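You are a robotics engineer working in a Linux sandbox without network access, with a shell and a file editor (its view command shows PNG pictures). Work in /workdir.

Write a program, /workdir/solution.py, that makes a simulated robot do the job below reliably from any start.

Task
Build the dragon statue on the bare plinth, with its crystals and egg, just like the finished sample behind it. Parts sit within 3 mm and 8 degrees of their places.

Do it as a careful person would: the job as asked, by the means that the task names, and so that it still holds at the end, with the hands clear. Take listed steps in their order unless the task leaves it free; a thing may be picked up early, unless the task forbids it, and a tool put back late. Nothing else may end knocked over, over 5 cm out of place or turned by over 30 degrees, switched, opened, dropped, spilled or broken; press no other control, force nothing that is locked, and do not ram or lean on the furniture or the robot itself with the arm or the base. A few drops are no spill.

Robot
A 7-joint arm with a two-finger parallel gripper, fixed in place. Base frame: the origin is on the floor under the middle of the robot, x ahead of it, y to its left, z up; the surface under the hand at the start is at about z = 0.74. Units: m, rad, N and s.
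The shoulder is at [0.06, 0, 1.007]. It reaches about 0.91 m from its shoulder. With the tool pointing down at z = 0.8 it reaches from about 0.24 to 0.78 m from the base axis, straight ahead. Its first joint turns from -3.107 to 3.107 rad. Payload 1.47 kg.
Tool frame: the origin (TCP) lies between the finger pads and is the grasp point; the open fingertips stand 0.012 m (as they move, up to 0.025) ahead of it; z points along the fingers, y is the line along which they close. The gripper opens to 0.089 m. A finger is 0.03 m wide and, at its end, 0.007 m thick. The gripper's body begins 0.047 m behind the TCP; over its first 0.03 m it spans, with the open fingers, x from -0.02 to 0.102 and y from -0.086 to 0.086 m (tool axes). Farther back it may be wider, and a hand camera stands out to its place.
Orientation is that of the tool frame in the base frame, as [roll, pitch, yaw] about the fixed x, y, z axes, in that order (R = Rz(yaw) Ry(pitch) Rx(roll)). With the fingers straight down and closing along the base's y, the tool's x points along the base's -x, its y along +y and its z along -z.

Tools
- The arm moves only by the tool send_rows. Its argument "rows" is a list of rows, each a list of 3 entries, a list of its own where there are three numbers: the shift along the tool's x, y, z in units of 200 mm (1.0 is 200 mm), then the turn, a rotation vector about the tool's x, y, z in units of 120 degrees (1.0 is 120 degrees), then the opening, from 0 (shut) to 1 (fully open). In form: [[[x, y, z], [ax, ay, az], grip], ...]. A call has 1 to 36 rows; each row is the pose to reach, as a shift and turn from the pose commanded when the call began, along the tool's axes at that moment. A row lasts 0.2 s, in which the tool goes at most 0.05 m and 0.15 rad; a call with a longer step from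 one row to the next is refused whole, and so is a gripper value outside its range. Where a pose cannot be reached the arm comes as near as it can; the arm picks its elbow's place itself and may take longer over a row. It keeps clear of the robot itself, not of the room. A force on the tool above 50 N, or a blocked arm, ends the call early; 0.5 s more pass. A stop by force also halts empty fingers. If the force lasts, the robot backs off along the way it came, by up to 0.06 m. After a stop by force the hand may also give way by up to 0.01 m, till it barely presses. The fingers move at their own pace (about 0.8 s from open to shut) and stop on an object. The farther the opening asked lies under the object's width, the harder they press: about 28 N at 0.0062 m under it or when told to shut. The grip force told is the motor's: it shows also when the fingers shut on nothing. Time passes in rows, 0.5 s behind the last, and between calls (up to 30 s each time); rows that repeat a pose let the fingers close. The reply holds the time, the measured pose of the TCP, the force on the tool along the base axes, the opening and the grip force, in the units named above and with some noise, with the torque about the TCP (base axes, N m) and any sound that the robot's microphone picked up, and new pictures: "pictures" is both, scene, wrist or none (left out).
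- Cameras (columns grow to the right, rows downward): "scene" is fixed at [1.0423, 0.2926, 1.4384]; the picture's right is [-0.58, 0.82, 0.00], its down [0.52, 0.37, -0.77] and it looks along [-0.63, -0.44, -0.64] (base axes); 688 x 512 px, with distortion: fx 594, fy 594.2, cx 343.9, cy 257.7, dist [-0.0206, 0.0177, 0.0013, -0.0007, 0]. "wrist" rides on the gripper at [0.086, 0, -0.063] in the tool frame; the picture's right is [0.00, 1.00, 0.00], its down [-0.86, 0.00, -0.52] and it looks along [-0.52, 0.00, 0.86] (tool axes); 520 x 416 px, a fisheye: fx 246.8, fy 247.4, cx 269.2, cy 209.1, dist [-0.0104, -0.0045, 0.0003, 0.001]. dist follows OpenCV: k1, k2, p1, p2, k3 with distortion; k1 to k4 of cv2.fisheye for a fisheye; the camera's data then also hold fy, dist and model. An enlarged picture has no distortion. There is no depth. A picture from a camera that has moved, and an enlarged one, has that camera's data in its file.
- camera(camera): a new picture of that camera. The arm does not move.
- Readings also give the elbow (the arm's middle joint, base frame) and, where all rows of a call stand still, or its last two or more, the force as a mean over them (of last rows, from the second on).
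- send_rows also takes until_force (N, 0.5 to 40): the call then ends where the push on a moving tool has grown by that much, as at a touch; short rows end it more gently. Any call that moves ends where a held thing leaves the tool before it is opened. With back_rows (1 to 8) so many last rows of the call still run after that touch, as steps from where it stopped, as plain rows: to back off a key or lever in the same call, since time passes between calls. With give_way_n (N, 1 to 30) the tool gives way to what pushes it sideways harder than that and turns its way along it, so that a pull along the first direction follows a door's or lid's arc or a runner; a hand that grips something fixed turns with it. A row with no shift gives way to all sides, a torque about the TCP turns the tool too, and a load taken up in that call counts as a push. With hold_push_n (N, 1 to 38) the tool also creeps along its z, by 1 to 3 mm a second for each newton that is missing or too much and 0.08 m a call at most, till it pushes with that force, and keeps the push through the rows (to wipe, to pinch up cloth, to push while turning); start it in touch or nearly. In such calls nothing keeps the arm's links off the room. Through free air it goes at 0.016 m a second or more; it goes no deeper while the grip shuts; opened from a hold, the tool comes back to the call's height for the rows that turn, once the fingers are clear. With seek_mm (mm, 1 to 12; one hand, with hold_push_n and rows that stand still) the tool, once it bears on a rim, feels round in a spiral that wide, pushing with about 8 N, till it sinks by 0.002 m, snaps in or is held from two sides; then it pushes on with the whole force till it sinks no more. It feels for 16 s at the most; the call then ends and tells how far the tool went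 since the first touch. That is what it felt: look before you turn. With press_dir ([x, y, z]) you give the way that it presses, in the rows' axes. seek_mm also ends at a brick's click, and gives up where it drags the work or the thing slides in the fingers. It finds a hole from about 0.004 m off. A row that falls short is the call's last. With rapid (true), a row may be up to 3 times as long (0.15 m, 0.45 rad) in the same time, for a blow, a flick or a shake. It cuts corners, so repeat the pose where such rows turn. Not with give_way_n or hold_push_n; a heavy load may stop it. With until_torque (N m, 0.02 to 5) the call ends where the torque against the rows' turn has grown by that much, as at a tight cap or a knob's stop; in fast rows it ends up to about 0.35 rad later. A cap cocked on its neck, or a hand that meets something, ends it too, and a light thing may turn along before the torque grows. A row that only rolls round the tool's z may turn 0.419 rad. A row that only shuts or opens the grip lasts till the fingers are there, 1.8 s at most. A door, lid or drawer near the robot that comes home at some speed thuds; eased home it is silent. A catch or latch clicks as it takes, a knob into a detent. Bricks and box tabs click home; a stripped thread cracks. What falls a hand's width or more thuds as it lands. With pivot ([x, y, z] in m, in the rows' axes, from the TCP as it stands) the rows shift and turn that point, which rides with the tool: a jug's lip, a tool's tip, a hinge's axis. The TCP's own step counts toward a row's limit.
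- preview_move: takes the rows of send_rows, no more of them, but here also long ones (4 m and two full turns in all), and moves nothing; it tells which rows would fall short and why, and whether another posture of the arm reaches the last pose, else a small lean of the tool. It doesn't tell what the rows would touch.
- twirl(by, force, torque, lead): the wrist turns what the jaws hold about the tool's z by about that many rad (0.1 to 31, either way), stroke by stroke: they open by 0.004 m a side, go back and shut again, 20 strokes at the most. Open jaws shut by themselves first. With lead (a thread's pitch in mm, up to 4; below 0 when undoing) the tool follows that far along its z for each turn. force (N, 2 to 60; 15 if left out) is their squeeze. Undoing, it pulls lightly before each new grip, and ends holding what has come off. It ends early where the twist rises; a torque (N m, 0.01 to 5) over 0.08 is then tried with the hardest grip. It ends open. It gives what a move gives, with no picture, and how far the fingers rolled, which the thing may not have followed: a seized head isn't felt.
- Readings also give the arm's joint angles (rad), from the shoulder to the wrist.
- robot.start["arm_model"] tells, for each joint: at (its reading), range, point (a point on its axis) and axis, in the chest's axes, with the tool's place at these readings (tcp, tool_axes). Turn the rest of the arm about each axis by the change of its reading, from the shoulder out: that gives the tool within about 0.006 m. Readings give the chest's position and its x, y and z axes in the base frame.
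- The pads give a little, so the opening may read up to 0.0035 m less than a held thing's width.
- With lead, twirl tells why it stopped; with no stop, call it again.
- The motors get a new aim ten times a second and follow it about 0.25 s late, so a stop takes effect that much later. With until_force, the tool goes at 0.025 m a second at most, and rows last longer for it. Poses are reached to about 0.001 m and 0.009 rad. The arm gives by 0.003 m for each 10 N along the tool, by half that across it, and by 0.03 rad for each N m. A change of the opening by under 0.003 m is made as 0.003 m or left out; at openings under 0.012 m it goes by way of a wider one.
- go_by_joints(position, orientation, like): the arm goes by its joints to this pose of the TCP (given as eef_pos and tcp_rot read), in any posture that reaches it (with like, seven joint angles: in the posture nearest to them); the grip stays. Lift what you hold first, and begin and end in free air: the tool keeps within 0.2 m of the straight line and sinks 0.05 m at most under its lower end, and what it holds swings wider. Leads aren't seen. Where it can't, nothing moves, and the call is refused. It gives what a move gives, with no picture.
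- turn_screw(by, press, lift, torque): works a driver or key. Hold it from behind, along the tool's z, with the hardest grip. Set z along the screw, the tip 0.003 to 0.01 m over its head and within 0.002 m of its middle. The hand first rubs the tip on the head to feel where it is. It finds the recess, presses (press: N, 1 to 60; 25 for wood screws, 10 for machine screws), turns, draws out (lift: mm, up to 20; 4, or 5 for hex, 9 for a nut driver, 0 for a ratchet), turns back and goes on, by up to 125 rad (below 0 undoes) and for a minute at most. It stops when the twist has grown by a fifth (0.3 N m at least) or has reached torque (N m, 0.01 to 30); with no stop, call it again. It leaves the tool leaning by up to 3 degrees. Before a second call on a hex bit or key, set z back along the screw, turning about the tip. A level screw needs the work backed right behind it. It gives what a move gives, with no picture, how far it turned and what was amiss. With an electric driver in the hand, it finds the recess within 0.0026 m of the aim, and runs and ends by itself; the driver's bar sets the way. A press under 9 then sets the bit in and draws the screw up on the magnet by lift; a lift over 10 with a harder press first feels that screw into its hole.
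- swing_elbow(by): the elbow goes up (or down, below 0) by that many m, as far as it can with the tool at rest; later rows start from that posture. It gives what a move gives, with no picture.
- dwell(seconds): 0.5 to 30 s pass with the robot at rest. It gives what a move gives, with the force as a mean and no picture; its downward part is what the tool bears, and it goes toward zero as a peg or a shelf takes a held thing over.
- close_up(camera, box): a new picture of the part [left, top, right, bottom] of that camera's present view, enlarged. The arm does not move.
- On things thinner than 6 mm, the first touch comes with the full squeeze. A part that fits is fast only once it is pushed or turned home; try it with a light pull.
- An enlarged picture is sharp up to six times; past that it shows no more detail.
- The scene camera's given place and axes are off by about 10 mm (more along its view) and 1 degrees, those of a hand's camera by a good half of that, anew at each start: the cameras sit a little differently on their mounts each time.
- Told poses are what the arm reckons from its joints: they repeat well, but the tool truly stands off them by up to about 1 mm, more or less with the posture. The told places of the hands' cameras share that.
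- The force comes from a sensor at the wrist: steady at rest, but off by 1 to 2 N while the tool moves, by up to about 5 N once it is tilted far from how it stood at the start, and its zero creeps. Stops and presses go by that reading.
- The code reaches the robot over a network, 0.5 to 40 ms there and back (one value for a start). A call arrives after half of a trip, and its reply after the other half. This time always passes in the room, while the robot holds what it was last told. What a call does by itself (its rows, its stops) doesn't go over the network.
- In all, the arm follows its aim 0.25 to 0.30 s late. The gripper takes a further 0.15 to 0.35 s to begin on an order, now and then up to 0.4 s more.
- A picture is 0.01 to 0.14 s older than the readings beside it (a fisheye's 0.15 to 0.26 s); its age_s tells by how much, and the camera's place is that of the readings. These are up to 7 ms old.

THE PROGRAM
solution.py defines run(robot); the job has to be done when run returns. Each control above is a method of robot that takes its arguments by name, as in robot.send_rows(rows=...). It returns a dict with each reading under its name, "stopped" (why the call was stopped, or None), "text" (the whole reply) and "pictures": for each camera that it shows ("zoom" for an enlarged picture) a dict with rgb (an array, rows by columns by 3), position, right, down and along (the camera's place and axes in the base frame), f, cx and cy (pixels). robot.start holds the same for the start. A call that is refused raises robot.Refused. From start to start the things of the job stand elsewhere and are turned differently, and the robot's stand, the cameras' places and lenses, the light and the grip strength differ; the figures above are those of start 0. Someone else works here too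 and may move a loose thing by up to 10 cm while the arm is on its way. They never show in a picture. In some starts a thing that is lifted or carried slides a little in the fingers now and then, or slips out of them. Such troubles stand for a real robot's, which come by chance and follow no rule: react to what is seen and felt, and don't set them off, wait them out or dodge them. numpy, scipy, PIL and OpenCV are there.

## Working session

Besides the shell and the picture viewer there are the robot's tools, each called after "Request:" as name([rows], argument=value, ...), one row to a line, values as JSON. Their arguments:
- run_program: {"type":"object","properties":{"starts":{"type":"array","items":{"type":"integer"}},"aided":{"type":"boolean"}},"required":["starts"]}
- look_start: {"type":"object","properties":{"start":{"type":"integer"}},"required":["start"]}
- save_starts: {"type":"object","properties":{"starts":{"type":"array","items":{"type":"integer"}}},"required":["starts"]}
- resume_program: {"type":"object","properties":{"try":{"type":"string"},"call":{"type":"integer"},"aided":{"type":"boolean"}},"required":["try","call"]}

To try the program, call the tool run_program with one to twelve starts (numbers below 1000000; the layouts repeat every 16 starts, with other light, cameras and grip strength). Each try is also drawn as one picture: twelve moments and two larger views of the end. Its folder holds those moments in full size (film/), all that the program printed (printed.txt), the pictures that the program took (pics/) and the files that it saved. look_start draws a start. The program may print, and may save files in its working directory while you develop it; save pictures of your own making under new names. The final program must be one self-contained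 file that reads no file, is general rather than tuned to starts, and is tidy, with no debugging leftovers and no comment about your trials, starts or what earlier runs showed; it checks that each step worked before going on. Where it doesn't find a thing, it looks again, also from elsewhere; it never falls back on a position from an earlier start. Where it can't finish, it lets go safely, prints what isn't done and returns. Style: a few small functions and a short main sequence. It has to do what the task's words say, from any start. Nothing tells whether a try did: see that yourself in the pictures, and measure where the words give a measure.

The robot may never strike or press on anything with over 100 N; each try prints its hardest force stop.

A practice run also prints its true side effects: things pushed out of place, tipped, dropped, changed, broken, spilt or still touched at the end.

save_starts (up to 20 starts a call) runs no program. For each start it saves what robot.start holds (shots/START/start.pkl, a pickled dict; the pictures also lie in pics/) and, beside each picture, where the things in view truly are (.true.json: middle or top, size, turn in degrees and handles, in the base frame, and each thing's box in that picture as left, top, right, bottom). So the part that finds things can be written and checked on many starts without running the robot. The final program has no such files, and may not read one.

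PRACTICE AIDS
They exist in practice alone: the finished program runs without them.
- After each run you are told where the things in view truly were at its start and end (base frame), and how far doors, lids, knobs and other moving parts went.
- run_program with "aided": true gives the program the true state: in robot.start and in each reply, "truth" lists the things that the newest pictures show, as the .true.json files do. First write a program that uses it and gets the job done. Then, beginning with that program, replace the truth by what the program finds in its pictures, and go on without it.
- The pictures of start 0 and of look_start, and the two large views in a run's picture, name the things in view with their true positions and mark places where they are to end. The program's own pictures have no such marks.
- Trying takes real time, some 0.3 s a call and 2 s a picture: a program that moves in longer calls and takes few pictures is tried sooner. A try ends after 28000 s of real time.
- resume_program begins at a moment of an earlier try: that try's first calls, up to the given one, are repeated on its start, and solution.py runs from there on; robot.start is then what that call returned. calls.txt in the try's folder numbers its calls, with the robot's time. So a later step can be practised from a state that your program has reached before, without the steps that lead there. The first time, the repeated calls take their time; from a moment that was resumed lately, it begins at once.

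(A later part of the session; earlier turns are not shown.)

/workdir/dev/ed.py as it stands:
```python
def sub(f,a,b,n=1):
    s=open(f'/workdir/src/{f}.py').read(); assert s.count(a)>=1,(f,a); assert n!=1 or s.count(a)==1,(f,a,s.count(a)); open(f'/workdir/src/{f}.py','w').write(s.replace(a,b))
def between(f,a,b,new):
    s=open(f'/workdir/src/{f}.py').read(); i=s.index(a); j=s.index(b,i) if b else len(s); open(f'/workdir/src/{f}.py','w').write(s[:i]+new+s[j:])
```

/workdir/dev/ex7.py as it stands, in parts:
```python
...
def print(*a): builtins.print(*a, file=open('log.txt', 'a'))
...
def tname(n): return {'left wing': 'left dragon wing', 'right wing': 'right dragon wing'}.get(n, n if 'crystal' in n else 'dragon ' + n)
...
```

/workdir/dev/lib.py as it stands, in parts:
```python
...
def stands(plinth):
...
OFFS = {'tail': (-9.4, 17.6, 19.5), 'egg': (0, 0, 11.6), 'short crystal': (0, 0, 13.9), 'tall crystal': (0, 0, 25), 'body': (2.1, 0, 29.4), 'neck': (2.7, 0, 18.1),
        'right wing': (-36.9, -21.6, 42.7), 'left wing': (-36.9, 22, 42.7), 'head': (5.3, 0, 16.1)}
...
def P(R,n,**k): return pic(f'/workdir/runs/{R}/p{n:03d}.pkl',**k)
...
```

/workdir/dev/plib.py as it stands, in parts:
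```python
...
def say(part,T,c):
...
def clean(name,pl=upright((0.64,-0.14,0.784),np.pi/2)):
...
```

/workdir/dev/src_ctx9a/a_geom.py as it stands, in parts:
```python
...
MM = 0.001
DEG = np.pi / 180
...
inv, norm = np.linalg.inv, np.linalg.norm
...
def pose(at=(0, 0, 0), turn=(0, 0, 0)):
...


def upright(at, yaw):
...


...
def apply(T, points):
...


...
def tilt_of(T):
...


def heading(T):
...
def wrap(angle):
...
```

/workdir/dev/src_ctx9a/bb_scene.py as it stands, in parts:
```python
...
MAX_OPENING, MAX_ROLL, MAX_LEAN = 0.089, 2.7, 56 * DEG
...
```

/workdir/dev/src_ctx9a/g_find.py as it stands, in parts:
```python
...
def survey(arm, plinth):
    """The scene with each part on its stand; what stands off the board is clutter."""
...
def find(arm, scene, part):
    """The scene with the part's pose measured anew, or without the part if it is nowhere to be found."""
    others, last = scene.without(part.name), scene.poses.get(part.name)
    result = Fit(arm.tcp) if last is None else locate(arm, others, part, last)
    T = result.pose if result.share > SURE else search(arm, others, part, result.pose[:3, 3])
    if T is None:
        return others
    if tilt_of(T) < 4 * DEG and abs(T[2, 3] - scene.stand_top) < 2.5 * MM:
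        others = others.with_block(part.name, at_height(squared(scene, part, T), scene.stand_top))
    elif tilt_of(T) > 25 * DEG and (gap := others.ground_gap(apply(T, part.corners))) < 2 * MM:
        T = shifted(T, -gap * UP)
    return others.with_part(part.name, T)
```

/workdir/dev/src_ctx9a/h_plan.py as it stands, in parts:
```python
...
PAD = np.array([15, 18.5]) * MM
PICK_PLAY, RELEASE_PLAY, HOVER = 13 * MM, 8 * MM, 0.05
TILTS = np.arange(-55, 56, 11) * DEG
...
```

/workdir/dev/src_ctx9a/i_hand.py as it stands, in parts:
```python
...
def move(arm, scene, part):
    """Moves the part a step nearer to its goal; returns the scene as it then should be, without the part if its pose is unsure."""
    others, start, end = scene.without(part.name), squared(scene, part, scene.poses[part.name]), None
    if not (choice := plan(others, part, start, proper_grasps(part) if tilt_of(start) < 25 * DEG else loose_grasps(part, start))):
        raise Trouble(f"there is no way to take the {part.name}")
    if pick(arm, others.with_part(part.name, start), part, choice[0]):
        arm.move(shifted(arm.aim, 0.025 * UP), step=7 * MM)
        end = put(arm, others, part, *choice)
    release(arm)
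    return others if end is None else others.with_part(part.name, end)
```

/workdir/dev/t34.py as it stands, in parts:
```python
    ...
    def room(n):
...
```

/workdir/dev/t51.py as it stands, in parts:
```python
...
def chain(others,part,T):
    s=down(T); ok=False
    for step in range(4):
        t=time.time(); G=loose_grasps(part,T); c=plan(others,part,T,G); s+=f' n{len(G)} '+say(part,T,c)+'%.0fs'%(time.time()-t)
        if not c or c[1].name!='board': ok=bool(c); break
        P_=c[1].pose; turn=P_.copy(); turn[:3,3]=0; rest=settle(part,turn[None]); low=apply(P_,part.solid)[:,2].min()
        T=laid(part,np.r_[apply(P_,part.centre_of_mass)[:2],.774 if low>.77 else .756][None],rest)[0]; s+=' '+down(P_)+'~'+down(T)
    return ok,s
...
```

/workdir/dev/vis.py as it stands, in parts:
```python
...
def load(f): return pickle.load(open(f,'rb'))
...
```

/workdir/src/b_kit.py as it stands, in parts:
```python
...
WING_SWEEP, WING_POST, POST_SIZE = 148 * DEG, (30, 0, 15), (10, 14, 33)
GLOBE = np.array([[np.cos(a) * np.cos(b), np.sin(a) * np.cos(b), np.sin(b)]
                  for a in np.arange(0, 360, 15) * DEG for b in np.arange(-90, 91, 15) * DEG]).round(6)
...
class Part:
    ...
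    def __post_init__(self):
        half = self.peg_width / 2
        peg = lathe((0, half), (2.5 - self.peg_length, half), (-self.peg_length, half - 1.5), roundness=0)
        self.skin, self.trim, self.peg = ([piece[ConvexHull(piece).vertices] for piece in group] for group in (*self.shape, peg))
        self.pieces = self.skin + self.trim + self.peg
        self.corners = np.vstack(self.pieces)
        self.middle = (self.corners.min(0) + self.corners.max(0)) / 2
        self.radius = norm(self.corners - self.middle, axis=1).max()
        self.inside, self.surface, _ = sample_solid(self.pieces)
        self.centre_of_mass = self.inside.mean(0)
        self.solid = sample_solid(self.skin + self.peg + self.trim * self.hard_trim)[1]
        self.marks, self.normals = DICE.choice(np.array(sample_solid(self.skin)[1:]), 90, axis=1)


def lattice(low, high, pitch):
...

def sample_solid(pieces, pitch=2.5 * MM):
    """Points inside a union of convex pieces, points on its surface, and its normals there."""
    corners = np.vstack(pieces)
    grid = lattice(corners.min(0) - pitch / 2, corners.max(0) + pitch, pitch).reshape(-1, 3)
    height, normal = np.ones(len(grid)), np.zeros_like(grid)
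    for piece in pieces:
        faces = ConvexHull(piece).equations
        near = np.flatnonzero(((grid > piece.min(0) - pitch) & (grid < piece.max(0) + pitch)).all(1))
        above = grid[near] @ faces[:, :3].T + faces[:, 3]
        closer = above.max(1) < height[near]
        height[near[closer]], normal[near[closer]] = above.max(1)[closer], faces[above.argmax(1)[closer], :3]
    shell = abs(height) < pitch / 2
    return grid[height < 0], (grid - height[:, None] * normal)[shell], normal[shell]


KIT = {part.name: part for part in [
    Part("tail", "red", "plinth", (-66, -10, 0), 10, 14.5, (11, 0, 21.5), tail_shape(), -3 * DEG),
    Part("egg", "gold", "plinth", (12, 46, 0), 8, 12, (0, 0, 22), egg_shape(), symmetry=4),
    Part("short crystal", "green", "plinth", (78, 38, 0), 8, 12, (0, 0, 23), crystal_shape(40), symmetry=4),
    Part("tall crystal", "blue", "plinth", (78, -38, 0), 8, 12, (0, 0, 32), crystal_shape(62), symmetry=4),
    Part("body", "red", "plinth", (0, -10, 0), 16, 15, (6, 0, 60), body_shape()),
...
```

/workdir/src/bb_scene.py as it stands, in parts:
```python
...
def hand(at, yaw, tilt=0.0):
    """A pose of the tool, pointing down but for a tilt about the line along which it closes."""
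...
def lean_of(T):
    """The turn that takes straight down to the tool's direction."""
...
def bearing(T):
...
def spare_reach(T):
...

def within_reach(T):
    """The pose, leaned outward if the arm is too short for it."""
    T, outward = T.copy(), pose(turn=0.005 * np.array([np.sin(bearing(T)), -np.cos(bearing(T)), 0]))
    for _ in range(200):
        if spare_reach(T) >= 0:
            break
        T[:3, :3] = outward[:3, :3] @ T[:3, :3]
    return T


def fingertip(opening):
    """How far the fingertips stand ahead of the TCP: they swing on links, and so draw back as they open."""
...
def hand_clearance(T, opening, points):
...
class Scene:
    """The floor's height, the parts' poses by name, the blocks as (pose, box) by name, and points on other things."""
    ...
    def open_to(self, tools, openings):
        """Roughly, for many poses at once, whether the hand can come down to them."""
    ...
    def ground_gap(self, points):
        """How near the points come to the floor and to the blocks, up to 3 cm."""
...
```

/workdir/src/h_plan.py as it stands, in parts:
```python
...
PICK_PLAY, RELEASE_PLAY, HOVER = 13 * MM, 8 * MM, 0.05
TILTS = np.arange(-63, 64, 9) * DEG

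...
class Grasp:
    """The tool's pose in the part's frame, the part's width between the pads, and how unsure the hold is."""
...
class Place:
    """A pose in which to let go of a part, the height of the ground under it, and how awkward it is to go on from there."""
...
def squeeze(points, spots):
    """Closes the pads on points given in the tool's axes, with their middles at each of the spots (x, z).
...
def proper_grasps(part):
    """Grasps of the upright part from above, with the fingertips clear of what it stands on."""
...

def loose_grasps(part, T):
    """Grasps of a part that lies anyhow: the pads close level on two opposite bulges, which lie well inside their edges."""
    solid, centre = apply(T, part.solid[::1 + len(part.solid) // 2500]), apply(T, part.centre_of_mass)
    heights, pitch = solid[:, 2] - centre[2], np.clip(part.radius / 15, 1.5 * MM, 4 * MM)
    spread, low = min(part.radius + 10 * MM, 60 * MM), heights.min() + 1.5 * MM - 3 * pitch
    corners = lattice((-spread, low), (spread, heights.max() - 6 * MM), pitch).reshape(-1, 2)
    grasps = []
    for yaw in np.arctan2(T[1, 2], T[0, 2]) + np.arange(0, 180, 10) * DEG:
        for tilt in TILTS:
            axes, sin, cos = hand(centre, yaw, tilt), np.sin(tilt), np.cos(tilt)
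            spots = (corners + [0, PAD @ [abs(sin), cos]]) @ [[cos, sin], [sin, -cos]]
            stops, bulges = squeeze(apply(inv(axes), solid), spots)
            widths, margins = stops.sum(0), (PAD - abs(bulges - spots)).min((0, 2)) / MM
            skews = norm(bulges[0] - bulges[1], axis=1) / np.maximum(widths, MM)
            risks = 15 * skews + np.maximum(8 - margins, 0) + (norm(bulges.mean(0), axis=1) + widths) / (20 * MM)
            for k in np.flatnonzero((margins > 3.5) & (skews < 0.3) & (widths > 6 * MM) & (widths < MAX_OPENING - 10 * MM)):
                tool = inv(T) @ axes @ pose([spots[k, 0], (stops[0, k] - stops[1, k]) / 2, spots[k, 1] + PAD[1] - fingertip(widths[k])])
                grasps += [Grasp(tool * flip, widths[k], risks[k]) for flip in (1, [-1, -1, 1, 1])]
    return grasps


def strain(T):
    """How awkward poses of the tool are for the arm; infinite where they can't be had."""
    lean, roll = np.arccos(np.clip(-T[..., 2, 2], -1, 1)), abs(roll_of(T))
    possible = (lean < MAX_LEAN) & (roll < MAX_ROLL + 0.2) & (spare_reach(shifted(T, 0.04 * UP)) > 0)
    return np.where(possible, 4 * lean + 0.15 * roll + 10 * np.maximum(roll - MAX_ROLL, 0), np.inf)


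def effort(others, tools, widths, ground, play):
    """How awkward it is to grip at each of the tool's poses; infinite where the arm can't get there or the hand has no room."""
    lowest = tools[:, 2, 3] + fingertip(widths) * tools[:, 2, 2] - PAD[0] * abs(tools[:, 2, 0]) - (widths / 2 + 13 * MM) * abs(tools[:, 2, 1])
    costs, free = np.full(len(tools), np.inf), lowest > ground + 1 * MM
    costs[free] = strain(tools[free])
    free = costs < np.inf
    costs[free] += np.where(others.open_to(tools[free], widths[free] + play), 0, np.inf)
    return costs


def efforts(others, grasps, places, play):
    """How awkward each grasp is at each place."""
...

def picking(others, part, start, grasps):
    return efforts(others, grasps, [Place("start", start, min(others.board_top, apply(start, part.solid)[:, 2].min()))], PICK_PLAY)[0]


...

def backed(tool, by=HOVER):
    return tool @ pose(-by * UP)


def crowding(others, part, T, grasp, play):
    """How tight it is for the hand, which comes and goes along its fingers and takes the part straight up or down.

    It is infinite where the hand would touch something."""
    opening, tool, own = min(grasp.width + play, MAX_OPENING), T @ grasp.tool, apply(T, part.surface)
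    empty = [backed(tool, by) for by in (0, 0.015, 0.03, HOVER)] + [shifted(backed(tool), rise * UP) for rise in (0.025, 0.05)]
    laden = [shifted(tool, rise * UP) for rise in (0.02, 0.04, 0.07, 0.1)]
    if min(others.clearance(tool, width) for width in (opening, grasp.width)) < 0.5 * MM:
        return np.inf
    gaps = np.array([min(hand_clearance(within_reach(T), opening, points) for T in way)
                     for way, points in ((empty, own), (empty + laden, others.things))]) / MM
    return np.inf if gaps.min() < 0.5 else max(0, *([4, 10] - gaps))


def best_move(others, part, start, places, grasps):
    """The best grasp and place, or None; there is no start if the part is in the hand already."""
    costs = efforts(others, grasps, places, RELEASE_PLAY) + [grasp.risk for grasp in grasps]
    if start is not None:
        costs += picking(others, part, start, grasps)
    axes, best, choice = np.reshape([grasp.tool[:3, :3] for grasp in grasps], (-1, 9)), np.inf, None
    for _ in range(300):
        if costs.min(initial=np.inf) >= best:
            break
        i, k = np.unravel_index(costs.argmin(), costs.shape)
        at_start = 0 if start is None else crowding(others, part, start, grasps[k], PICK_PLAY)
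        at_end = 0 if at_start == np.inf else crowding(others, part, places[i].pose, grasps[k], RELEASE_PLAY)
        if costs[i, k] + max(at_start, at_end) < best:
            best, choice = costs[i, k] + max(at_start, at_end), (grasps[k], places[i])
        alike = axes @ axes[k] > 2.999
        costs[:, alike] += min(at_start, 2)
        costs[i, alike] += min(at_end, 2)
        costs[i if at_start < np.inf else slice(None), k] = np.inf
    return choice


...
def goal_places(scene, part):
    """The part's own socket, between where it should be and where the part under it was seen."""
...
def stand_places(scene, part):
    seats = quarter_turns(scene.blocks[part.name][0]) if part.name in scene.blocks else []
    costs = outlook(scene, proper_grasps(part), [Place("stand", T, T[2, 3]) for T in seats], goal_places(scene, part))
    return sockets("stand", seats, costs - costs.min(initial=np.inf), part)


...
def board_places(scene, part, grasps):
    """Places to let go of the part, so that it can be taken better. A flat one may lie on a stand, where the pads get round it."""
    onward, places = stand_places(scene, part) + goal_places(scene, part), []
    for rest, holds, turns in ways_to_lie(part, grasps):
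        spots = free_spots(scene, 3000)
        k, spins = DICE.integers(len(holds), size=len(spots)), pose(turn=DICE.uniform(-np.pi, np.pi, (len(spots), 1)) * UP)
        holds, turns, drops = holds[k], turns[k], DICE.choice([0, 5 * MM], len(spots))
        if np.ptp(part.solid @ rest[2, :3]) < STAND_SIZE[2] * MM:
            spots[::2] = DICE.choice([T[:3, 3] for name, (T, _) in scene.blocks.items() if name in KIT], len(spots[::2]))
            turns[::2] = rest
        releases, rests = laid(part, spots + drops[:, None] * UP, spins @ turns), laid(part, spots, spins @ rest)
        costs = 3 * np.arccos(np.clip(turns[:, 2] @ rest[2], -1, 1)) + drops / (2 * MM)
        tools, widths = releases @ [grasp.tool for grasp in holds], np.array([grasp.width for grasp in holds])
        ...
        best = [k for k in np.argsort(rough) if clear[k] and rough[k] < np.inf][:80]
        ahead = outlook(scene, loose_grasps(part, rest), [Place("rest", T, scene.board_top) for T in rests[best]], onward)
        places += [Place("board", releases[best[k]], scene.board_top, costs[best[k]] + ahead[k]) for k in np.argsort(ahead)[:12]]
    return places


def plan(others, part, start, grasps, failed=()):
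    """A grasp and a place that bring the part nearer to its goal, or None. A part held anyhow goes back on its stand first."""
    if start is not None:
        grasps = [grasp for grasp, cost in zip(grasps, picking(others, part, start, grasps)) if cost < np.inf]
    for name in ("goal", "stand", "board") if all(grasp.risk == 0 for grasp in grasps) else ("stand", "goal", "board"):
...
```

```bash
cd /workdir && cat > /tmp/e2.py <<'EOF'
exec(open('/workdir/dev/ed.py').read())
sub('h_plan','T @ grasp.tool, apply(T, part.surface)','T @ grasp.tool, apply(T, part.solid)')
sub('g_find','others.ground_gap(apply(T, part.corners))','others.ground_gap(apply(T, part.solid))')
sub('h_plan','''        ahead = outlook(scene, loose_grasps(part, rest), [Place("rest", T, scene.board_top) for T in rests[best]], onward)
''','''        ahead = outlook(scene, part, loose_grasps(part, rest), rests[best], onward)
''')
sub('h_plan','''    costs = outlook(scene, proper_grasps(part), [Place("stand", T, T[2, 3]) for T in seats], goal_places(scene, part))
''','''    costs = outlook(scene, part, proper_grasps(part), seats, goal_places(scene, part))
''')
between('h_plan','def picking(','def backed(','''def picking(others, part, starts, grasps):
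    """How awkward each grasp is with the part in each of the starts."""
    grounds = [T[2, 3] if tilt_of(T) < 4 * DEG else min(others.board_top, apply(T, part.solid)[:, 2].min()) for T in starts]
    return efforts(others, grasps, [Place("start", T, ground) for T, ground in zip(starts, grounds)], PICK_PLAY)


def outlook(others, part, grasps, starts, places):
    """For each start, how awkward it is at best to get the part from there to one of the places."""
    onward = efforts(others, grasps, places, RELEASE_PLAY).min(0, initial=np.inf) + [grasp.risk for grasp in grasps]
    best = [k for k in np.argsort(onward)[:1000] if onward[k] < np.inf and fits_round(part, grasps[k])]
    return (picking(others, part, starts, [grasps[k] for k in best]) + onward[best]).min(1, initial=40)


def fits_round(part, grasp):
    """Whether the slightly opened hand keeps off the part."""
    return hand_clearance(grasp.tool, min(grasp.width + RELEASE_PLAY, MAX_OPENING), part.solid) > 0.5 * MM


''')
sub('h_plan','costs += picking(others, part, start, grasps)','costs += picking(others, part, [start], grasps)')
sub('h_plan','zip(grasps, picking(others, part, start, grasps)) if cost < np.inf]','zip(grasps, picking(others, part, [start], grasps)[0]) if cost < np.inf and fits_round(part, grasp)]')
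EOF
python3 /tmp/e2.py; (timeout 570 python3 dev/t51.py "tail,neck,head" 8 > /tmp/a.txt 2>&1 &  timeout 570 python3 dev/t51.py "right wing,left wing,body" 8 > /tmp/b.txt 2>&1; wait); cat /tmp/a.txt /tmp/b.txt
```

```text
tail [ 0.59 -0.14] [ 0.44 -0.23] OK  141/66 n1542 [board c19 27>63 w35 r7.0 z5]6s 114/-57~51/-85 n712 [stand c0 0>51 w12 r8.6 z4]1s
tail [ 0.64 -0.19] [ 0.62 -0.36] BAD 77/57 n4940 [board c21 0>53 w35 r7.9 z0]7s 88/5~141/66 n1544 NONE5s
tail [ 0.54 -0.19] [ 0.41 -0.3 ] OK  55/-93 n1292 [stand c0 0>55 w14 r8.7 z4]1s
tail [ 0.64 -0.19] [ 0.47 -0.38] OK  77/57 n4946 [stand c0 36>44 w14 r3.9 z4]4s
tail [ 0.59 -0.14] [ 0.41 -0.21] OK  144/74 n1210 [board c16 54>45 w34 r7.3 z5]5s 104/-55~57/-98 n3168 [stand c0 9>49 w20 r5.5 z4]1s
tail [ 0.64 -0.09] [ 0.5  -0.17] OK  62/35 n3748 [stand c0 36>44 w13 r5.4 z4]2s
tail [ 0.54 -0.14] [ 0.42 -0.14] OK  50/-78 n818 [stand c1 9>58 w25 r7.6 z6]1s
tail [ 0.69 -0.14] [ 0.81 -0.16] OK  70/-123 n4314 [board c20 36>46 w19 r4.2 z5]8s 105/-49~50/-79 n820 [stand c2 27>33 w24 r7.5 z8]1s
neck [ 0.54 -0.19] [ 0.53 -0.33] OK  84/-180 n6866 [board c7 0>0 w65 r8.1 z-0]9s 84/180~84/-180 n6844 [stand c0 54>30 w22 r2.6 z5]2s
neck [ 0.64 -0.19] [ 0.6  -0.41] OK  93/87 n5668 [board c18 0>9 w67 r4.5 z5]11s 89/95~93/87 n5668 [stand c1 63>32 w24 r7.1 z7]1s
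neck [ 0.59 -0.14] [ 0.68 -0.43] OK  93/-85 n5984 [stand c2 54>40 w24 r6.4 z9]1s
neck [ 0.54 -0.09] [ 0.4  -0.19] OK  93/87 n5670 [stand c1 63>32 w24 r7.1 z7]1s
neck [ 0.54 -0.09] [ 0.5  -0.23] OK  93/-85 n5994 [board c15 0>1 w68 r5.2 z0]13s 93/-86~93/-86 n5928 [stand c2 63>31 w24 r6.1 z9]1s
neck [ 0.54 -0.09] [ 0.65 -0.15] OK  93/-86 n5934 [board c16 0>18 w27 r2.3 z0]11s 110/-89~93/-86 n5920 [stand c2 63>31 w24 r6.1 z9]1s
neck [ 0.64 -0.09] [ 0.7  -0.39] OK  93/87 n5662 [board c15 18>18 w27 r6.4 z-0]17s 93/87~93/87 n5666 [stand c1 54>40 w24 r7.1 z7]2s
neck [ 0.64 -0.19] [ 0.56 -0.42] OK  93/-86 n5934 [board c15 0>0 w27 r5.1 z0]16s 93/-86~93/-86 n5928 [stand c2 63>31 w24 r6.1 z9]1s
head [ 0.64 -0.09] [ 0.76 -0.14] BAD 73/105 n6398 NONE2s
head [ 0.64 -0.19] [ 0.48 -0.03] OK  153/178 n2810 [board c10 27>36 w26 r4.5 z0]11s 90/-176~90/-176 n9942 [stand c0 27>63 w33 r3.9 z6]5s
head [ 0.64 -0.14] [0.67 0.05] OK  147/154 n3908 [board c16 18>12 w49 r5.3 z0]8s 138/111~73/105 n6396 [stand c0 27>54 w6 r6.1 z6]1s
head [ 0.59 -0.14] [0.58 0.09] OK  73/1 n3108 [stand c3 45>30 w25 r5.4 z12]1s
head [ 0.64 -0.19] [ 0.47 -0.05] OK  73/105 n6384 [stand c0 27>54 w6 r6.1 z6]2s
head [ 0.59 -0.19] [ 0.48 -0.09] OK  73/105 n6398 [stand c0 27>54 w6 r6.1 z6]1s
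head [ 0.64 -0.14] [0.77 0.01] OK  74/-106 n6078 [board c16 0>0 w40 r6.7 z5]6s 74/-106~74/-106 n6048 [stand c0 18>61 w6 r7.3 z6]2s
head [ 0.64 -0.19] [ 0.49 -0.14] OK  74/-106 n6076 [stand c0 18>61 w6 r7.4 z6]2s
right wing [ 0.59 -0.14] [ 0.7  -0.12] BAD 92/-57 n2892 NONE1s
right wing [ 0.69 -0.14] [ 0.82 -0.33] BAD 92/-57 n2900 NONE1s
right wing [ 0.69 -0.14] [ 0.51 -0.38] OK  93/121 n3210 [board c11 0>0 w15 r7.8 z18]4s 93/121~93/121 n3216 [stand c0 36>57 w77 r5.1 z5]2s
right wing [ 0.54 -0.14] [ 0.67 -0.14] OK  92/-57 n2900 [board c12 0>0 w15 r7.8 z18]4s 92/-57~92/-57 n2892 [stand c0 63>35 w77 r4.5 z5]1s
right wing [ 0.64 -0.19] [ 0.75 -0.43] BAD 93/121 n3222 NONE1s
right wing [ 0.69 -0.14] [ 0.56 -0.21] OK  93/121 n3230 [board c11 0>0 w15 r7.8 z18]5s 93/121~93/121 n3216 [stand c0 36>57 w77 r5.1 z5]2s
right wing [ 0.64 -0.09] [ 0.77 -0.22] BAD 93/121 n3212 NONE1s
right wing [ 0.64 -0.09] [ 0.76 -0.22] BAD 93/121 n3232 NONE1s
left wing [ 0.69 -0.19] [ 0.56 -0.08] OK  92/58 n3166 [board c11 0>0 w77 r8.3 z18]3s 92/58~92/58 n2896 [stand c0 63>31 w76 r7.4 z5]2s
left wing [ 0.59 -0.14] [0.65 0.04] OK  92/58 n2900 [board c11 9>9 w16 r6.7 z18]3s 92/58~92/58 n2898 [stand c0 54>47 w79 r4.8 z5]1s
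left wing [ 0.54 -0.09] [0.61 0.09] OK  92/-121 n2828 [board c11 9>9 w16 r6.8 z18]6s 92/-121~92/-121 n2828 [stand c0 45>50 w77 r4.5 z5]2s
left wing [ 0.59 -0.19] [ 0.71 -0.03] OK  92/-121 n2838 [board c11 0>0 w77 r8.2 z18]2s 92/-121~92/-121 n2836 [stand c0 45>50 w77 r4.5 z5]2s
left wing [ 0.69 -0.19] [ 0.81 -0.06] BAD 92/-121 n2826 NONE1s
left wing [ 0.59 -0.19] [ 0.73 -0.07] OK  92/-121 n2824 [board c11 0>0 w77 r8.3 z18]3s 92/-121~92/-121 n2844 [stand c0 45>50 w77 r4.5 z5]1s
left wing [ 0.59 -0.09] [0.73 0.08] OK  92/58 n2902 [board c11 9>9 w16 r6.7 z18]3s 92/58~92/58 n2892 [stand c0 45>50 w77 r4.2 z5]1s
left wing [ 0.69 -0.09] [0.81 0.07] BAD 92/-121 n2836 NONE1s
body [ 0.59 -0.14] [ 0.48 -0.1 ] OK  180/-62 n15690 [board c14 45>47 w49 r4.3 z0]62s 90/-15~108/-38 n3324 [stand c4 63>49 w10 r8.9 z11]9s
body [ 0.69 -0.14] [ 0.54 -0.  ] OK  180/-24 n15562 [board c17 9>46 w63 r4.8 z-0]52s 126/-154~100/-90 n3914 [stand c0 54>54 w66 r5.5 z3]4s
body [ 0.69 -0.14] [ 0.81 -0.23] BAD 100/-90 n3906 NONE3s
body [ 0.64 -0.09] [ 0.51 -0.08] OK  180/-150 n15832 [board c18 27>22 w63 r4.3 z5]36s 144/140~101/87 n3434 [stand c0 54>51 w61 r4.7 z3]4s
body [ 0.64 -0.19] [ 0.5  -0.06] OK  180/19 n15694 [board c14 18>56 w49 r4.1 z0]36s 107/-21~108/-40 n3052 [stand c3 54>57 w11 r9.7 z9]5s
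body [ 0.59 -0.19] [ 0.48 -0.07] OK  101/87 n3430 [stand c3 54>51 w76 r11.8 z9]4s
body [ 0.54 -0.19] [ 0.36 -0.12] OK  100/-90 n3906 [stand c0 63>38 w64 r5.9 z3]5s
body [ 0.64 -0.19] [ 0.52 -0.15] OK  108/-39 n3268 [board c16 9>39 w71 r5.5 z0]38s 141/-2~112/-4 n13208 [stand c0 54>58 w49 r4.8 z3]9s
```

```bash
cd /workdir && cat > /tmp/e3.py <<'EOF'
exec(open('/workdir/dev/ed.py').read())
between('h_plan','def loose_grasps(','def strain(','''def loose_grasps(part, T, margin=3.5):
    """Grasps of a part that lies anyhow: the pads close level on two opposite bulges, at least `margin` mm inside their edges."""
    solid, centre = apply(T, part.solid[::1 + len(part.solid) // 2500]), apply(T, part.centre_of_mass)
    heights, pitch = solid[:, 2] - centre[2], np.clip(part.radius / 12, 1.5 * MM, 5 * MM)
    spread, low = min(part.radius + 10 * MM, 60 * MM), heights.min() + 1.5 * MM - 2 * pitch
    corners = lattice((-spread, low), (spread, heights.max() - 6 * MM), pitch).reshape(-1, 2)
    grasps = []
    for yaw in np.arctan2(T[1, 2], T[0, 2]) + np.arange(0, 180, 10) * DEG:
        for tilt in TILTS:
            axes, sin, cos = hand(centre, yaw, tilt), np.sin(tilt), np.cos(tilt)
            spots = (corners + [0, PAD @ [abs(sin), cos]]) @ [[cos, sin], [sin, -cos]]
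            stops, bulges = squeeze(apply(inv(axes), solid), spots)
            widths, margins, levers = stops.sum(0), (PAD - abs(bulges - spots)).min((0, 2)) / MM, norm(bulges.mean(0), axis=1)
            skews = norm(bulges[0] - bulges[1], axis=1) / np.maximum(widths, MM)
            risks = 15 * skews + np.maximum(8 - margins, 0) + (levers + widths) / (20 * MM) + 2 * (widths < 10 * MM)
            sound = (margins > margin) & (skews < 0.3) & (levers * part.weight < 0.04)
            for k in np.flatnonzero(sound & (widths > 6 * MM) & (widths < MAX_OPENING - 10 * MM)):
                tool = inv(T) @ axes @ pose([spots[k, 0], (stops[0, k] - stops[1, k]) / 2, spots[k, 1] + PAD[1] - fingertip(widths[k])])
                grasps += [Grasp(tool * flip, widths[k], risks[k]) for flip in (1, [-1, -1, 1, 1])]
    return grasps


def grasp_sets(part, T):
    """The kinds of grasp to try in turn; the last are slight ones, also slanted to reach farther."""
    if tilt_of(T) < 25 * DEG:
        yield proper_grasps(part)
    yield loose_grasps(part, T)
    for slant in (0, 8 * DEG, 16 * DEG):
        yield loose_grasps(part, pose(turn=-slant * outward(T)) @ T, 1.5)


''')
sub('bb_scene','''def within_reach(T):
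    """The pose, leaned outward if the arm is too short for it."""
    T, outward = T.copy(), pose(turn=0.005 * np.array([np.sin(bearing(T)), -np.cos(bearing(T)), 0]))
    for _ in range(200):
        if spare_reach(T) >= 0:
            break
        T[:3, :3] = outward[:3, :3] @ T[:3, :3]
    return T
''','''def outward(T):
    """The axis about which a tool at T turns to point away from the shoulder."""
    return np.array([np.sin(bearing(T)), -np.cos(bearing(T)), 0])


def within_reach(T):
    """The pose, leaned outward if the arm is too short for it."""
    T, step = T.copy(), pose(turn=0.005 * outward(T))
    for _ in range(200):
        if spare_reach(T) >= 0:
            break
        T[:3, :3] = step[:3, :3] @ T[:3, :3]
    return T
''')
sub('b_kit','''        self.centre_of_mass = self.inside.mean(0)
''','''        self.centre_of_mass, self.weight = self.inside.mean(0), len(self.inside) * GRAIN ** 3 * 1e4
''')
sub('b_kit','def sample_solid(pieces, pitch=2.5 * MM):','def sample_solid(pieces, pitch=GRAIN):')
sub('b_kit','GLOBE = np.array','GRAIN = 2.5 * MM\nGLOBE = np.array')
sub('i_hand','''    if not (choice := plan(others, part, start, proper_grasps(part) if tilt_of(start) < 25 * DEG else loose_grasps(part, start))):
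''','''    if not (choice := next(filter(None, (plan(others, part, start, grasps) for grasps in grasp_sets(part, start))), None)):
''')
EOF
python3 /tmp/e3.py
python3 - <<'EOF'
s=open('/workdir/dev/t51.py').read()
s=s.replace("G=loose_grasps(part,T); c=plan(others,part,T,G); s+=f' n{len(G)} '+say(part,T,c)","j,c=next(((j,c) for j,G in enumerate(grasp_sets(part,T)) if (c:=plan(others,part,T,G))),(9,None)); s+=f' set{j} '+say(part,T,c)")
open('/workdir/dev/t51.py','w').write(s)
EOF
cat > dev/t53.py <<'EOF'
exec(open("/workdir/dev/plib.py").read())
for x in (.54,.59,.64,.69):
  for y in (-.09,-.14,-.19,-.24):
    pl=upright((x,y,.784),np.pi/2); s=f'{x} {y}'
    for name,part in KIT.items():
        sc=clean(name,pl); T=stands(pl)[name]; c=plan(sc,part,T,proper_grasps(part))
        s+=' '+name[:2]+(' NONE' if not c else f' {c[1].name[0]}{norm(lean_of(T@c[0].tool))/DEG:.0f}/{max(crowding(sc,part,T,c[0],PICK_PLAY),crowding(sc,part,c[1].pose,c[0],RELEASE_PLAY)):.0f}')
    print(s,flush=True)
EOF
(timeout 570 python3 dev/t53.py > /tmp/a.txt 2>&1 &  timeout 570 python3 dev/t51.py "right wing,left wing,body" 8 > /tmp/b.txt 2>&1; wait); cat /tmp/a.txt /tmp/b.txt
```

```text
0.54 -0.09 ta g0/0 eg g0/0 sh g0/0 ta g0/0 bo g0/0 ne g0/0 ri g0/0 le g0/8 he g0/1
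0.54 -0.14 ta g0/0 eg g0/0 sh g0/0 ta g0/0 bo g0/0 ne g0/0 ri g0/0 le g0/8 he g0/1
0.54 -0.19 ta g0/0 eg g0/0 sh g0/0 ta g0/0 bo g0/0 ne g0/0 ri g0/0 le g0/8 he g0/1
0.54 -0.24 ta g0/0 eg g0/0 sh g0/0 ta g0/0 bo g0/0 ne g0/0 ri g0/0 le g0/8 he g0/1
0.59 -0.09 ta g0/0 eg g0/0 sh g0/0 ta g0/0 bo g0/0 ne g0/0 ri g0/0 le g0/8 he g0/1
0.59 -0.14 ta g0/0 eg g0/0 sh g0/0 ta g0/0 bo g0/0 ne g0/0 ri g0/0 le g0/8 he g0/1
0.59 -0.19 ta g0/0 eg g0/0 sh g0/0 ta g0/0 bo g0/0 ne g0/0 ri g0/0 le g0/8 he g0/1
0.59 -0.24 ta g0/0 eg g0/0 sh g0/0 ta g0/0 bo g0/0 ne g8/0 ri g5/0 le g0/8 he g0/1
0.64 -0.09 ta g0/0 eg g0/0 sh g0/0 ta g0/0 bo g0/0 ne g0/0 ri g0/0 le g2/7 he g0/1
0.64 -0.14 ta g0/0 eg g0/0 sh g0/0 ta g0/0 bo g0/0 ne g0/0 ri g5/0 le g2/7 he g0/1
0.64 -0.19 ta g0/0 eg g0/0 sh g0/0 ta g0/0 bo g0/0 ne g8/0 ri g10/0 le g2/7 he g0/1
0.64 -0.24 ta g0/0 eg g0/0 sh g0/0 ta g2/0 bo g0/0 ne g18/0 ri g15/0 le g2/7 he g0/1
0.69 -0.09 ta g0/0 eg g0/0 sh g0/0 ta g0/0 bo g0/0 ne g2/0 ri g10/0 le s12/0 he g0/1
0.69 -0.14 ta g0/0 eg g0/0 sh g0/0 ta g0/0 bo g0/0 ne g10/0 ri g15/0 le s10/0 he g0/1
0.69 -0.19 ta g0/0 eg g0/0 sh g0/0 ta g2/0 bo g0/0 ne g20/0 ri g23/0 le g8/8 he g0/1
0.69 -0.24 ta g0/0 eg g0/0 sh g0/0 ta g12/0 bo g0/0 ne g30/0 ri g28/0 le s8/0 he g0/1
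right wing [ 0.59 -0.14] [ 0.7  -0.12] OK  92/-57 set1 [board c15 0>0 w66 r10.6 z18]3s 92/-57~92/-57 set0 [board c15 0>0 w77 r4.3 z18]4s 92/-57~92/-57 set0 [stand c3 63>56 w77 r11.6 z11]1s
right wing [ 0.69 -0.14] [ 0.82 -0.33] BAD 92/-57 set9 NONE3s
right wing [ 0.69 -0.14] [ 0.51 -0.38] OK  93/121 set0 [board c11 0>0 w15 r6.8 z18]2s 93/121~93/121 set0 [stand c0 36>57 w77 r5.0 z5]1s
right wing [ 0.54 -0.14] [ 0.67 -0.14] OK  92/-57 set0 [board c12 0>0 w15 r6.8 z18]2s 92/-57~92/-57 set0 [stand c0 63>41 w79 r4.6 z5]1s
right wing [ 0.64 -0.19] [ 0.75 -0.43] OK  93/121 set1 [board c11 36>36 w15 r9.7 z18]4s 93/121~93/121 set0 [stand c1 45>60 w79 r8.1 z5]1s
right wing [ 0.69 -0.14] [ 0.56 -0.21] OK  93/121 set0 [board c11 0>0 w15 r6.8 z18]1s 93/121~93/121 set0 [stand c0 54>39 w77 r8.4 z5]1s
right wing [ 0.64 -0.09] [ 0.77 -0.22] OK  93/121 set0 [board c11 27>27 w15 r8.5 z18]2s 93/121~93/121 set0 [stand c0 54>43 w77 r4.8 z5]1s
right wing [ 0.64 -0.09] [ 0.76 -0.22] OK  93/121 set1 [board c11 45>45 w56 r10.4 z18]3s 93/121~93/121 set0 [stand c0 36>59 w77 r4.4 z5]1s
left wing [ 0.69 -0.19] [ 0.56 -0.08] OK  92/58 set0 [board c11 0>0 w77 r8.2 z18]2s 92/58~92/58 set0 [stand c1 54>39 w77 r5.4 z7]1s
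left wing [ 0.59 -0.14] [0.65 0.04] OK  92/58 set0 [board c11 0>0 w16 r7.3 z18]2s 92/58~92/58 set0 [stand c0 54>42 w77 r4.0 z5]1s
left wing [ 0.54 -0.09] [0.61 0.09] OK  92/-121 set0 [board c11 0>0 w16 r7.3 z18]2s 92/-121~92/-121 set0 [stand c0 36>61 w79 r4.9 z5]1s
left wing [ 0.59 -0.19] [ 0.71 -0.03] OK  92/-121 set0 [board c11 0>0 w77 r8.0 z18]2s 92/-121~92/-121 set0 [stand c0 36>59 w77 r4.3 z5]1s
left wing [ 0.69 -0.19] [ 0.81 -0.06] OK  92/-121 set1 [board c11 27>27 w60 r11.2 z18]3s 92/-121~92/-121 set0 [stand c0 45>54 w79 r5.1 z5]1s
left wing [ 0.59 -0.19] [ 0.73 -0.07] OK  92/-121 set0 [board c11 0>0 w16 r7.3 z18]2s 92/-121~92/-121 set0 [stand c0 36>59 w77 r4.3 z5]1s
left wing [ 0.59 -0.09] [0.73 0.08] OK  92/58 set0 [board c11 18>18 w16 r7.2 z18]2s 92/58~92/58 set0 [stand c0 54>39 w77 r5.4 z5]1s
left wing [ 0.69 -0.09] [0.81 0.07] OK  92/-121 set1 [board c11 9>9 w77 r10.8 z18]3s 92/-121~92/-121 set0 [stand c0 36>59 w77 r4.3 z5]1s
body [ 0.59 -0.14] [ 0.48 -0.1 ] OK  180/-62 set0 [board c19 9>36 w67 r7.0 z5]24s 135/158~99/93 set0 [stand c0 54>53 w68 r5.6 z3]2s
body [ 0.69 -0.14] [ 0.54 -0.  ] OK  180/-24 set0 [board c18 0>54 w63 r5.5 z0]23s 126/-144~100/-90 set0 [board c6 45>54 w78 r6.6 z0]21s 31/0~31/0 set0 [stand c0 18>13 w49 r3.5 z3]3s
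body [ 0.69 -0.14] [ 0.81 -0.23] OK  100/-90 set3 [board c14 33>33 w74 r11.3 z0]21s 100/-90~100/-90 set0 [stand c0 63>38 w64 r6.9 z3]3s
body [ 0.64 -0.09] [ 0.51 -0.08] OK  180/-150 set0 [board c20 0>54 w63 r5.8 z5]23s 126/-160~100/-90 set0 [stand c0 45>61 w61 r7.3 z3]2s
body [ 0.64 -0.19] [ 0.5  -0.06] OK  180/19 set0 [board c43 0>0 w63 r5.5 z5]23s 180/-30~180/22 set0 [board c17 54>0 w63 r5.5 z0]25s 126/162~99/93 set0 [stand c0 45>57 w63 r6.2 z3]3s
body [ 0.59 -0.19] [ 0.48 -0.07] OK  101/87 set0 [board c13 18>18 w78 r8.0 z0]25s 101/87~101/87 set0 [stand c0 63>39 w64 r5.9 z3]3s
body [ 0.54 -0.19] [ 0.36 -0.12] OK  100/-90 set0 [stand c0 63>38 w64 r6.8 z3]3s
body [ 0.64 -0.19] [ 0.52 -0.15] OK  108/-39 set0 [board c40 18>17 w70 r4.7 z0]23s 108/-40~108/-40 set0 [board c8 45>38 w77 r9.0 z0]23s 36/-88~36/-88 set0 [stand c0 18>19 w64 r5.4 z3]3s
```

```bash
cd /workdir && grep -h -A1 "==== left wing" runs/02[2]*/log.txt | head -0; for d in runs/022*; do python3 - "$d" <<'EOF'
import sys,re
t=open(sys.argv[1]+'/log.txt').read(); i=t.find('==== left wing'); j=t.find('==== head')
print(sys.argv[1][-2:],[l[7:110] for l in t[i:j].split('\n') if ' plan ' in l][:1])
EOF
done; cat > dev/t54.py <<'EOF'
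exec(open("/workdir/dev/plib.py").read())
part=KIT['left wing']
for x,y in [(.69,-.09),(.69,-.14),(.69,-.19),(.64,-.14)]:
    pl=upright((x,y,.784),np.pi/2); sc=clean(part.name,pl); T=stands(pl)[part.name]; G=proper_grasps(part); goal=goal_places(sc,part)[0]
    print(x,y)
    for g in G:
        a=strain(T@g.tool); b=strain(goal.pose@g.tool)
        if a+b<np.inf:
            c=crowding(sc,part,goal.pose,g,RELEASE_PLAY); c0=crowding(sc,part,T,g,PICK_PLAY)
            if c<np.inf: print('   lean %.0f'%(norm(lean_of(T@g.tool))/DEG),'strain %.1f %.1f'%(a,b),'crowd %.1f %.1f'%(c0,c),'effort',efforts(sc,[g],[goal],RELEASE_PLAY)[0],picking(sc,part,[T],[g])[0],fits_round(part,g))
EOF
python3 dev/t54.py
```

```text
62 ['plan goal cost 0.0 rise 0 lean 10 roll -1.3 width 11.2 risk 0.0 ()  | pick lean 10 roll -0.9 of 58 (0.4']
63 ['plan goal cost 0.0 rise 0 lean 5 roll -1.4 width 11.2 risk 0.0 ()  | pick lean 5 roll -0.9 of 58 (1.1s)']
64 ['plan goal cost 0.0 rise 0 lean 5 roll -1.3 width 11.2 risk 0.0 ()  | pick lean 5 roll -0.9 of 58 (0.7s)']
65 ['plan goal cost 0.0 rise 0 lean 5 roll -1.4 width 11.2 risk 0.0 ()  | pick lean 5 roll -0.9 of 58 (1.2s)']
66 ['plan goal cost 0.0 rise 0 lean 5 roll -1.3 width 11.2 risk 0.0 ()  | pick lean 5 roll -0.9 of 58 (0.7s)']
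67 ['plan goal cost 0.0 rise 0 lean 5 roll -1.2 width 11.2 risk 0.0 ()  | pick lean 5 roll -0.8 of 58 (0.9s)']
68 ['plan goal cost 0.0 rise 0 lean 5 roll -1.3 width 11.2 risk 0.0 ()  | pick lean 5 roll -0.8 of 58 (1.4s)']
69 ['plan goal cost 0.0 rise 0 lean 5 roll -1.4 width 11.2 risk 0.0 ()  | pick lean 5 roll -0.9 of 58 (0.5s)']
0.69 -0.09
   lean 20 strain 1.7 1.7 crowd 2.6 8.9 effort [inf] [1.75] True
   lean 18 strain 1.6 1.5 crowd 0.2 9.2 effort [inf] [1.57] True
   lean 15 strain 1.4 1.3 crowd 0.0 8.7 effort [inf] [1.4] True
   lean 12 strain 1.2 1.2 crowd 2.0 8.1 effort [inf] [1.22] True
   lean 12 strain 1.0 1.1 crowd 0.0 8.1 effort [inf] [0.99] True
   lean 15 strain 1.2 1.2 crowd 0.0 8.7 effort [inf] [1.17] True
   lean 18 strain 1.3 1.4 crowd 0.0 9.2 effort [inf] [1.34] True
   lean 20 strain 1.5 1.6 crowd 0.0 8.9 effort [inf] [1.52] True
   lean 23 strain 1.7 1.7 crowd 0.0 9.0 effort [inf] [1.69] True
   lean 25 strain 1.9 1.9 crowd 1.0 9.5 effort [inf] [1.86] True
0.69 -0.14
   lean 20 strain 1.7 1.7 crowd 2.6 8.9 effort [inf] [1.74] True
   lean 18 strain 1.6 1.5 crowd 0.2 9.2 effort [inf] [1.56] True
   lean 15 strain 1.4 1.3 crowd 0.0 8.7 effort [inf] [1.39] True
   lean 12 strain 1.2 1.2 crowd 2.0 8.1 effort [inf] [1.21] True
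   lean 10 strain 0.8 0.9 crowd 0.0 8.1 effort [inf] [0.83] True
   lean 12 strain 1.0 1.1 crowd 0.0 8.1 effort [inf] [1.] True
   lean 15 strain 1.2 1.2 crowd 0.0 8.7 effort [inf] [1.18] True
   lean 18 strain 1.4 1.4 crowd 0.0 9.2 effort [inf] [1.35] True
   lean 20 strain 1.5 1.6 crowd 0.0 8.9 effort [inf] [1.53] True
   lean 23 strain 1.7 1.8 crowd 0.0 9.0 effort [inf] [1.7] True
   lean 25 strain 1.9 1.9 crowd 1.0 9.5 effort [inf] [1.87] True
0.69 -0.19
   lean 20 strain 1.7 1.7 crowd 2.6 8.9 effort [inf] [1.73] True
   lean 18 strain 1.6 1.5 crowd 0.2 9.2 effort [inf] [1.55] True
   lean 15 strain 1.4 1.3 crowd 0.0 8.7 effort [inf] [1.38] True
   lean 12 strain 1.2 1.1 crowd 2.0 8.1 effort [inf] [1.2] True
   lean 8 strain 0.7 0.7 crowd 0.0 7.7 effort [0.72] [0.66] True
   lean 10 strain 0.8 0.9 crowd 0.0 8.1 effort [inf] [0.84] True
   lean 12 strain 1.0 1.1 crowd 0.0 8.1 effort [inf] [1.01] True
   lean 15 strain 1.2 1.2 crowd 0.0 8.7 effort [inf] [1.19] True
   lean 18 strain 1.4 1.4 crowd 0.0 9.2 effort [inf] [1.36] True
   lean 20 strain 1.5 1.6 crowd 0.0 8.9 effort [inf] [1.54] True
   lean 23 strain 1.7 1.8 crowd 0.0 9.0 effort [inf] [1.71] True
   lean 25 strain 1.9 1.9 crowd 1.0 9.5 effort [inf] [1.89] True
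0.64 -0.14
   lean 20 strain 1.7 1.7 crowd 2.6 8.9 effort [inf] [1.74] True
   lean 18 strain 1.6 1.5 crowd 0.2 9.2 effort [inf] [1.57] True
   lean 15 strain 1.4 1.3 crowd 0.0 8.7 effort [inf] [1.39] True
   lean 12 strain 1.2 1.2 crowd 2.0 8.1 effort [inf] [1.22] True
   lean 2 strain 0.5 0.5 crowd 1.0 7.4 effort [0.45] [0.52] True
   lean 0 strain 0.3 0.3 crowd 0.0 7.6 effort [inf] [0.34] True
   lean 2 strain 0.5 0.5 crowd 0.0 8.7 effort [inf] [0.52] True
   lean 2 strain 0.3 0.4 crowd 0.0 8.7 effort [inf] [0.3] True
   lean 0 strain 0.1 0.2 crowd 0.0 7.6 effort [inf] [0.13] True
   lean 2 strain 0.3 0.4 crowd 0.0 7.4 effort [0.37] [0.3] True
   lean 5 strain 0.5 0.5 crowd 0.0 7.5 effort [0.54] [0.48] True
   lean 8 strain 0.7 0.7 crowd 0.0 7.7 effort [inf] [0.65] True
   lean 10 strain 0.8 0.9 crowd 0.0 8.1 effort [inf] [0.83] True
   lean 12 strain 1.0 1.1 crowd 0.0 8.1 effort [inf] [1.] True
   lean 15 strain 1.2 1.2 crowd 0.0 8.7 effort [inf] [1.18] True
   lean 18 strain 1.3 1.4 crowd 0.0 9.2 effort [inf] [1.35] True
   lean 20 strain 1.5 1.6 crowd 0.0 8.9 effort [inf] [1.52] True
   lean 23 strain 1.7 1.8 crowd 0.0 9.0 effort [inf] [1.7] True
   lean 25 strain 1.9 1.9 crowd 1.0 9.5 effort [inf] [1.87] True
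```

```bash
cd /workdir && cat > /tmp/e4.py <<'EOF'
exec(open('/workdir/dev/ed.py').read())
sub('h_plan','''infinite where the arm can't get there or the hand has no room."""''','''infinite where the arm can't get there or a finger meets the ground."""''')
sub('h_plan','np.where(others.open_to(tools[free], widths[free] + play), 0, np.inf)','CRAMPED * ~others.open_to(tools[free], widths[free] + play)')
sub('h_plan','TILTS = np.arange','CRAMPED = 25\nTILTS = np.arange')
sub('h_plan','''        grasps = [grasp for grasp, cost in zip(grasps, picking(others, part, [start], grasps)[0]) if cost < np.inf and fits_round(part, grasp)]
''','''        costs = picking(others, part, [start], grasps)[0]
        grasps = [grasps[k] for k in np.flatnonzero(costs < costs.min(initial=np.inf) + CRAMPED / 2) if fits_round(part, grasps[k])]
''')
EOF
python3 /tmp/e4.py; cat > dev/t55.py <<'EOF'
exec(open("/workdir/dev/plib.py").read())
# survey offline on recorded pictures
for R in sys.argv[1:]:
    t=open(f'runs/{R}/log.txt').read(); sc,mount,gains,_,_=load(f'runs/{R}/after_tail.pkl'); sc=Scene(**sc)
    pics=[P(R,n) for n in range(1,40)]
    full=[p for p in pics if p.lens.get('model')=='fisheye'][1:13]
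    todo=[full[:5],full[5:10],full[10:]]
    tour=lambda *a,**k: todo.pop(0)
    t0=time.time(); s=survey(None,sc.plinth); tr={}
    for p in pics[:30]:
        for x in p.data.get('truth') or []: tr.setdefault(x['name'],x)
    print(R,'%.0fs'%(time.time()-t0),' '.join(f"{n}:{norm(apply(T,np.array(OFFS[n])*MM)-tr[tname(n)]['centre'])/MM:.1f}/{wrap(heading(T)-heading(stands(sc.plinth)[n]))/DEG:.0f}" for n,T in s.poses.items()),len(s.clutter),flush=True)
EOF
(timeout 570 python3 dev/t53.py > /tmp/a.txt 2>&1 &  timeout 570 python3 dev/t55.py 023_start70 023_start71 023_start73 023_start74 022_start62 022_start63 022_start67 022_start68 > /tmp/b.txt 2>&1; wait); cat /tmp/a.txt /tmp/b.txt
```

```text
0.54 -0.09 ta g0/0 eg g0/0 sh g0/0 ta g0/0 bo g0/0 ne g0/0 ri g0/0 le g0/8 he g0/1
0.54 -0.14 ta g0/0 eg g0/0 sh g0/0 ta g0/0 bo g0/0 ne g0/0 ri g0/0 le g0/8 he g0/1
0.54 -0.19 ta g0/0 eg g0/0 sh g0/0 ta g0/0 bo g0/0 ne g0/0 ri g0/0 le g0/8 he g0/1
0.54 -0.24 ta g0/0 eg g0/0 sh g0/0 ta g0/0 bo g0/0 ne g0/0 ri g0/0 le g0/8 he g0/1
0.59 -0.09 ta g0/0 eg g0/0 sh g0/0 ta g0/0 bo g0/0 ne g0/0 ri g0/0 le g0/8 he g0/1
0.59 -0.14 ta g0/0 eg g0/0 sh g0/0 ta g0/0 bo g0/0 ne g0/0 ri g0/0 le g0/8 he g0/1
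0.59 -0.19 ta g0/0 eg g0/0 sh g0/0 ta g0/0 bo g0/0 ne g0/0 ri g0/0 le g0/8 he g0/1
0.59 -0.24 ta g0/0 eg g0/0 sh g0/0 ta g0/0 bo g0/0 ne g8/0 ri g5/0 le g0/8 he g0/1
0.64 -0.09 ta g0/0 eg g0/0 sh g0/0 ta g0/0 bo g0/0 ne g0/0 ri g0/0 le g2/7 he g0/1
0.64 -0.14 ta g0/0 eg g0/0 sh g0/0 ta g0/0 bo g0/0 ne g0/0 ri g5/0 le g2/7 he g0/1
0.64 -0.19 ta g0/0 eg g0/0 sh g0/0 ta g0/0 bo g0/0 ne g8/0 ri g10/0 le g2/7 he g0/1
0.64 -0.24 ta g0/0 eg g0/0 sh g0/0 ta g2/0 bo g0/0 ne g18/0 ri g15/0 le g2/7 he g0/1
0.69 -0.09 ta g0/0 eg g0/0 sh g0/0 ta g0/0 bo g0/0 ne g2/0 ri g10/0 le g12/8 he g0/1
0.69 -0.14 ta g0/0 eg g0/0 sh g0/0 ta g0/0 bo g0/0 ne g10/0 ri g15/0 le g10/8 he g0/1
0.69 -0.19 ta g0/0 eg g0/0 sh g0/0 ta g2/0 bo g0/0 ne g20/0 ri g23/0 le g8/8 he g0/1
0.69 -0.24 ta g0/0 eg g0/0 sh g0/0 ta g12/0 bo g0/0 ne g30/0 ri g28/0 le g8/8 he g0/1
023_start70 15s tail:0.6/0 egg:1.1/0 short crystal:1.5/0 tall crystal:0.8/0 body:1.2/0 neck:0.9/-0 right wing:2.1/0 left wing:1.9/0 head:1.9/0 5796
023_start71 15s tail:2.1/0 egg:1.6/0 short crystal:0.8/0 tall crystal:1.8/0 body:0.9/0 neck:1.8/-0 right wing:2.5/0 left wing:1.9/0 head:0.9/0 6070
023_start73 15s tail:2.1/0 egg:2.7/0 short crystal:1.7/0 tall crystal:1.2/0 body:2.0/0 neck:1.5/-0 right wing:1.0/0 left wing:0.7/0 head:2.7/0 5855
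023_start74 15s tail:1.1/0 egg:1.3/0 short crystal:0.9/0 tall crystal:1.2/0 body:1.7/0 neck:1.0/-0 right wing:2.1/0 left wing:2.9/0 head:1.1/0 6025
022_start62 15s tail:1.0/0 egg:2.2/0 short crystal:2.0/0 tall crystal:1.3/0 body:2.3/0 neck:0.6/0 right wing:1.6/0 left wing:0.9/0 head:1.9/0 7847
022_start63 15s tail:1.5/0 egg:0.7/0 short crystal:1.4/0 tall crystal:0.9/0 body:1.5/0 neck:1.2/-0 right wing:2.7/0 left wing:4.2/0 head:1.1/0 5408
022_start67 15s tail:0.4/0 egg:2.5/0 short crystal:1.8/0 tall crystal:1.0/0 body:2.0/0 neck:1.2/-0 right wing:3.8/0 left wing:3.3/0 head:1.3/0 6207
022_start68 16s tail:1.0/0 egg:2.8/0 short crystal:2.6/0 tall crystal:1.0/0 body:2.6/0 neck:1.2/-0 right wing:3.8/0 left wing:2.3/0 head:1.7/0 5142
```

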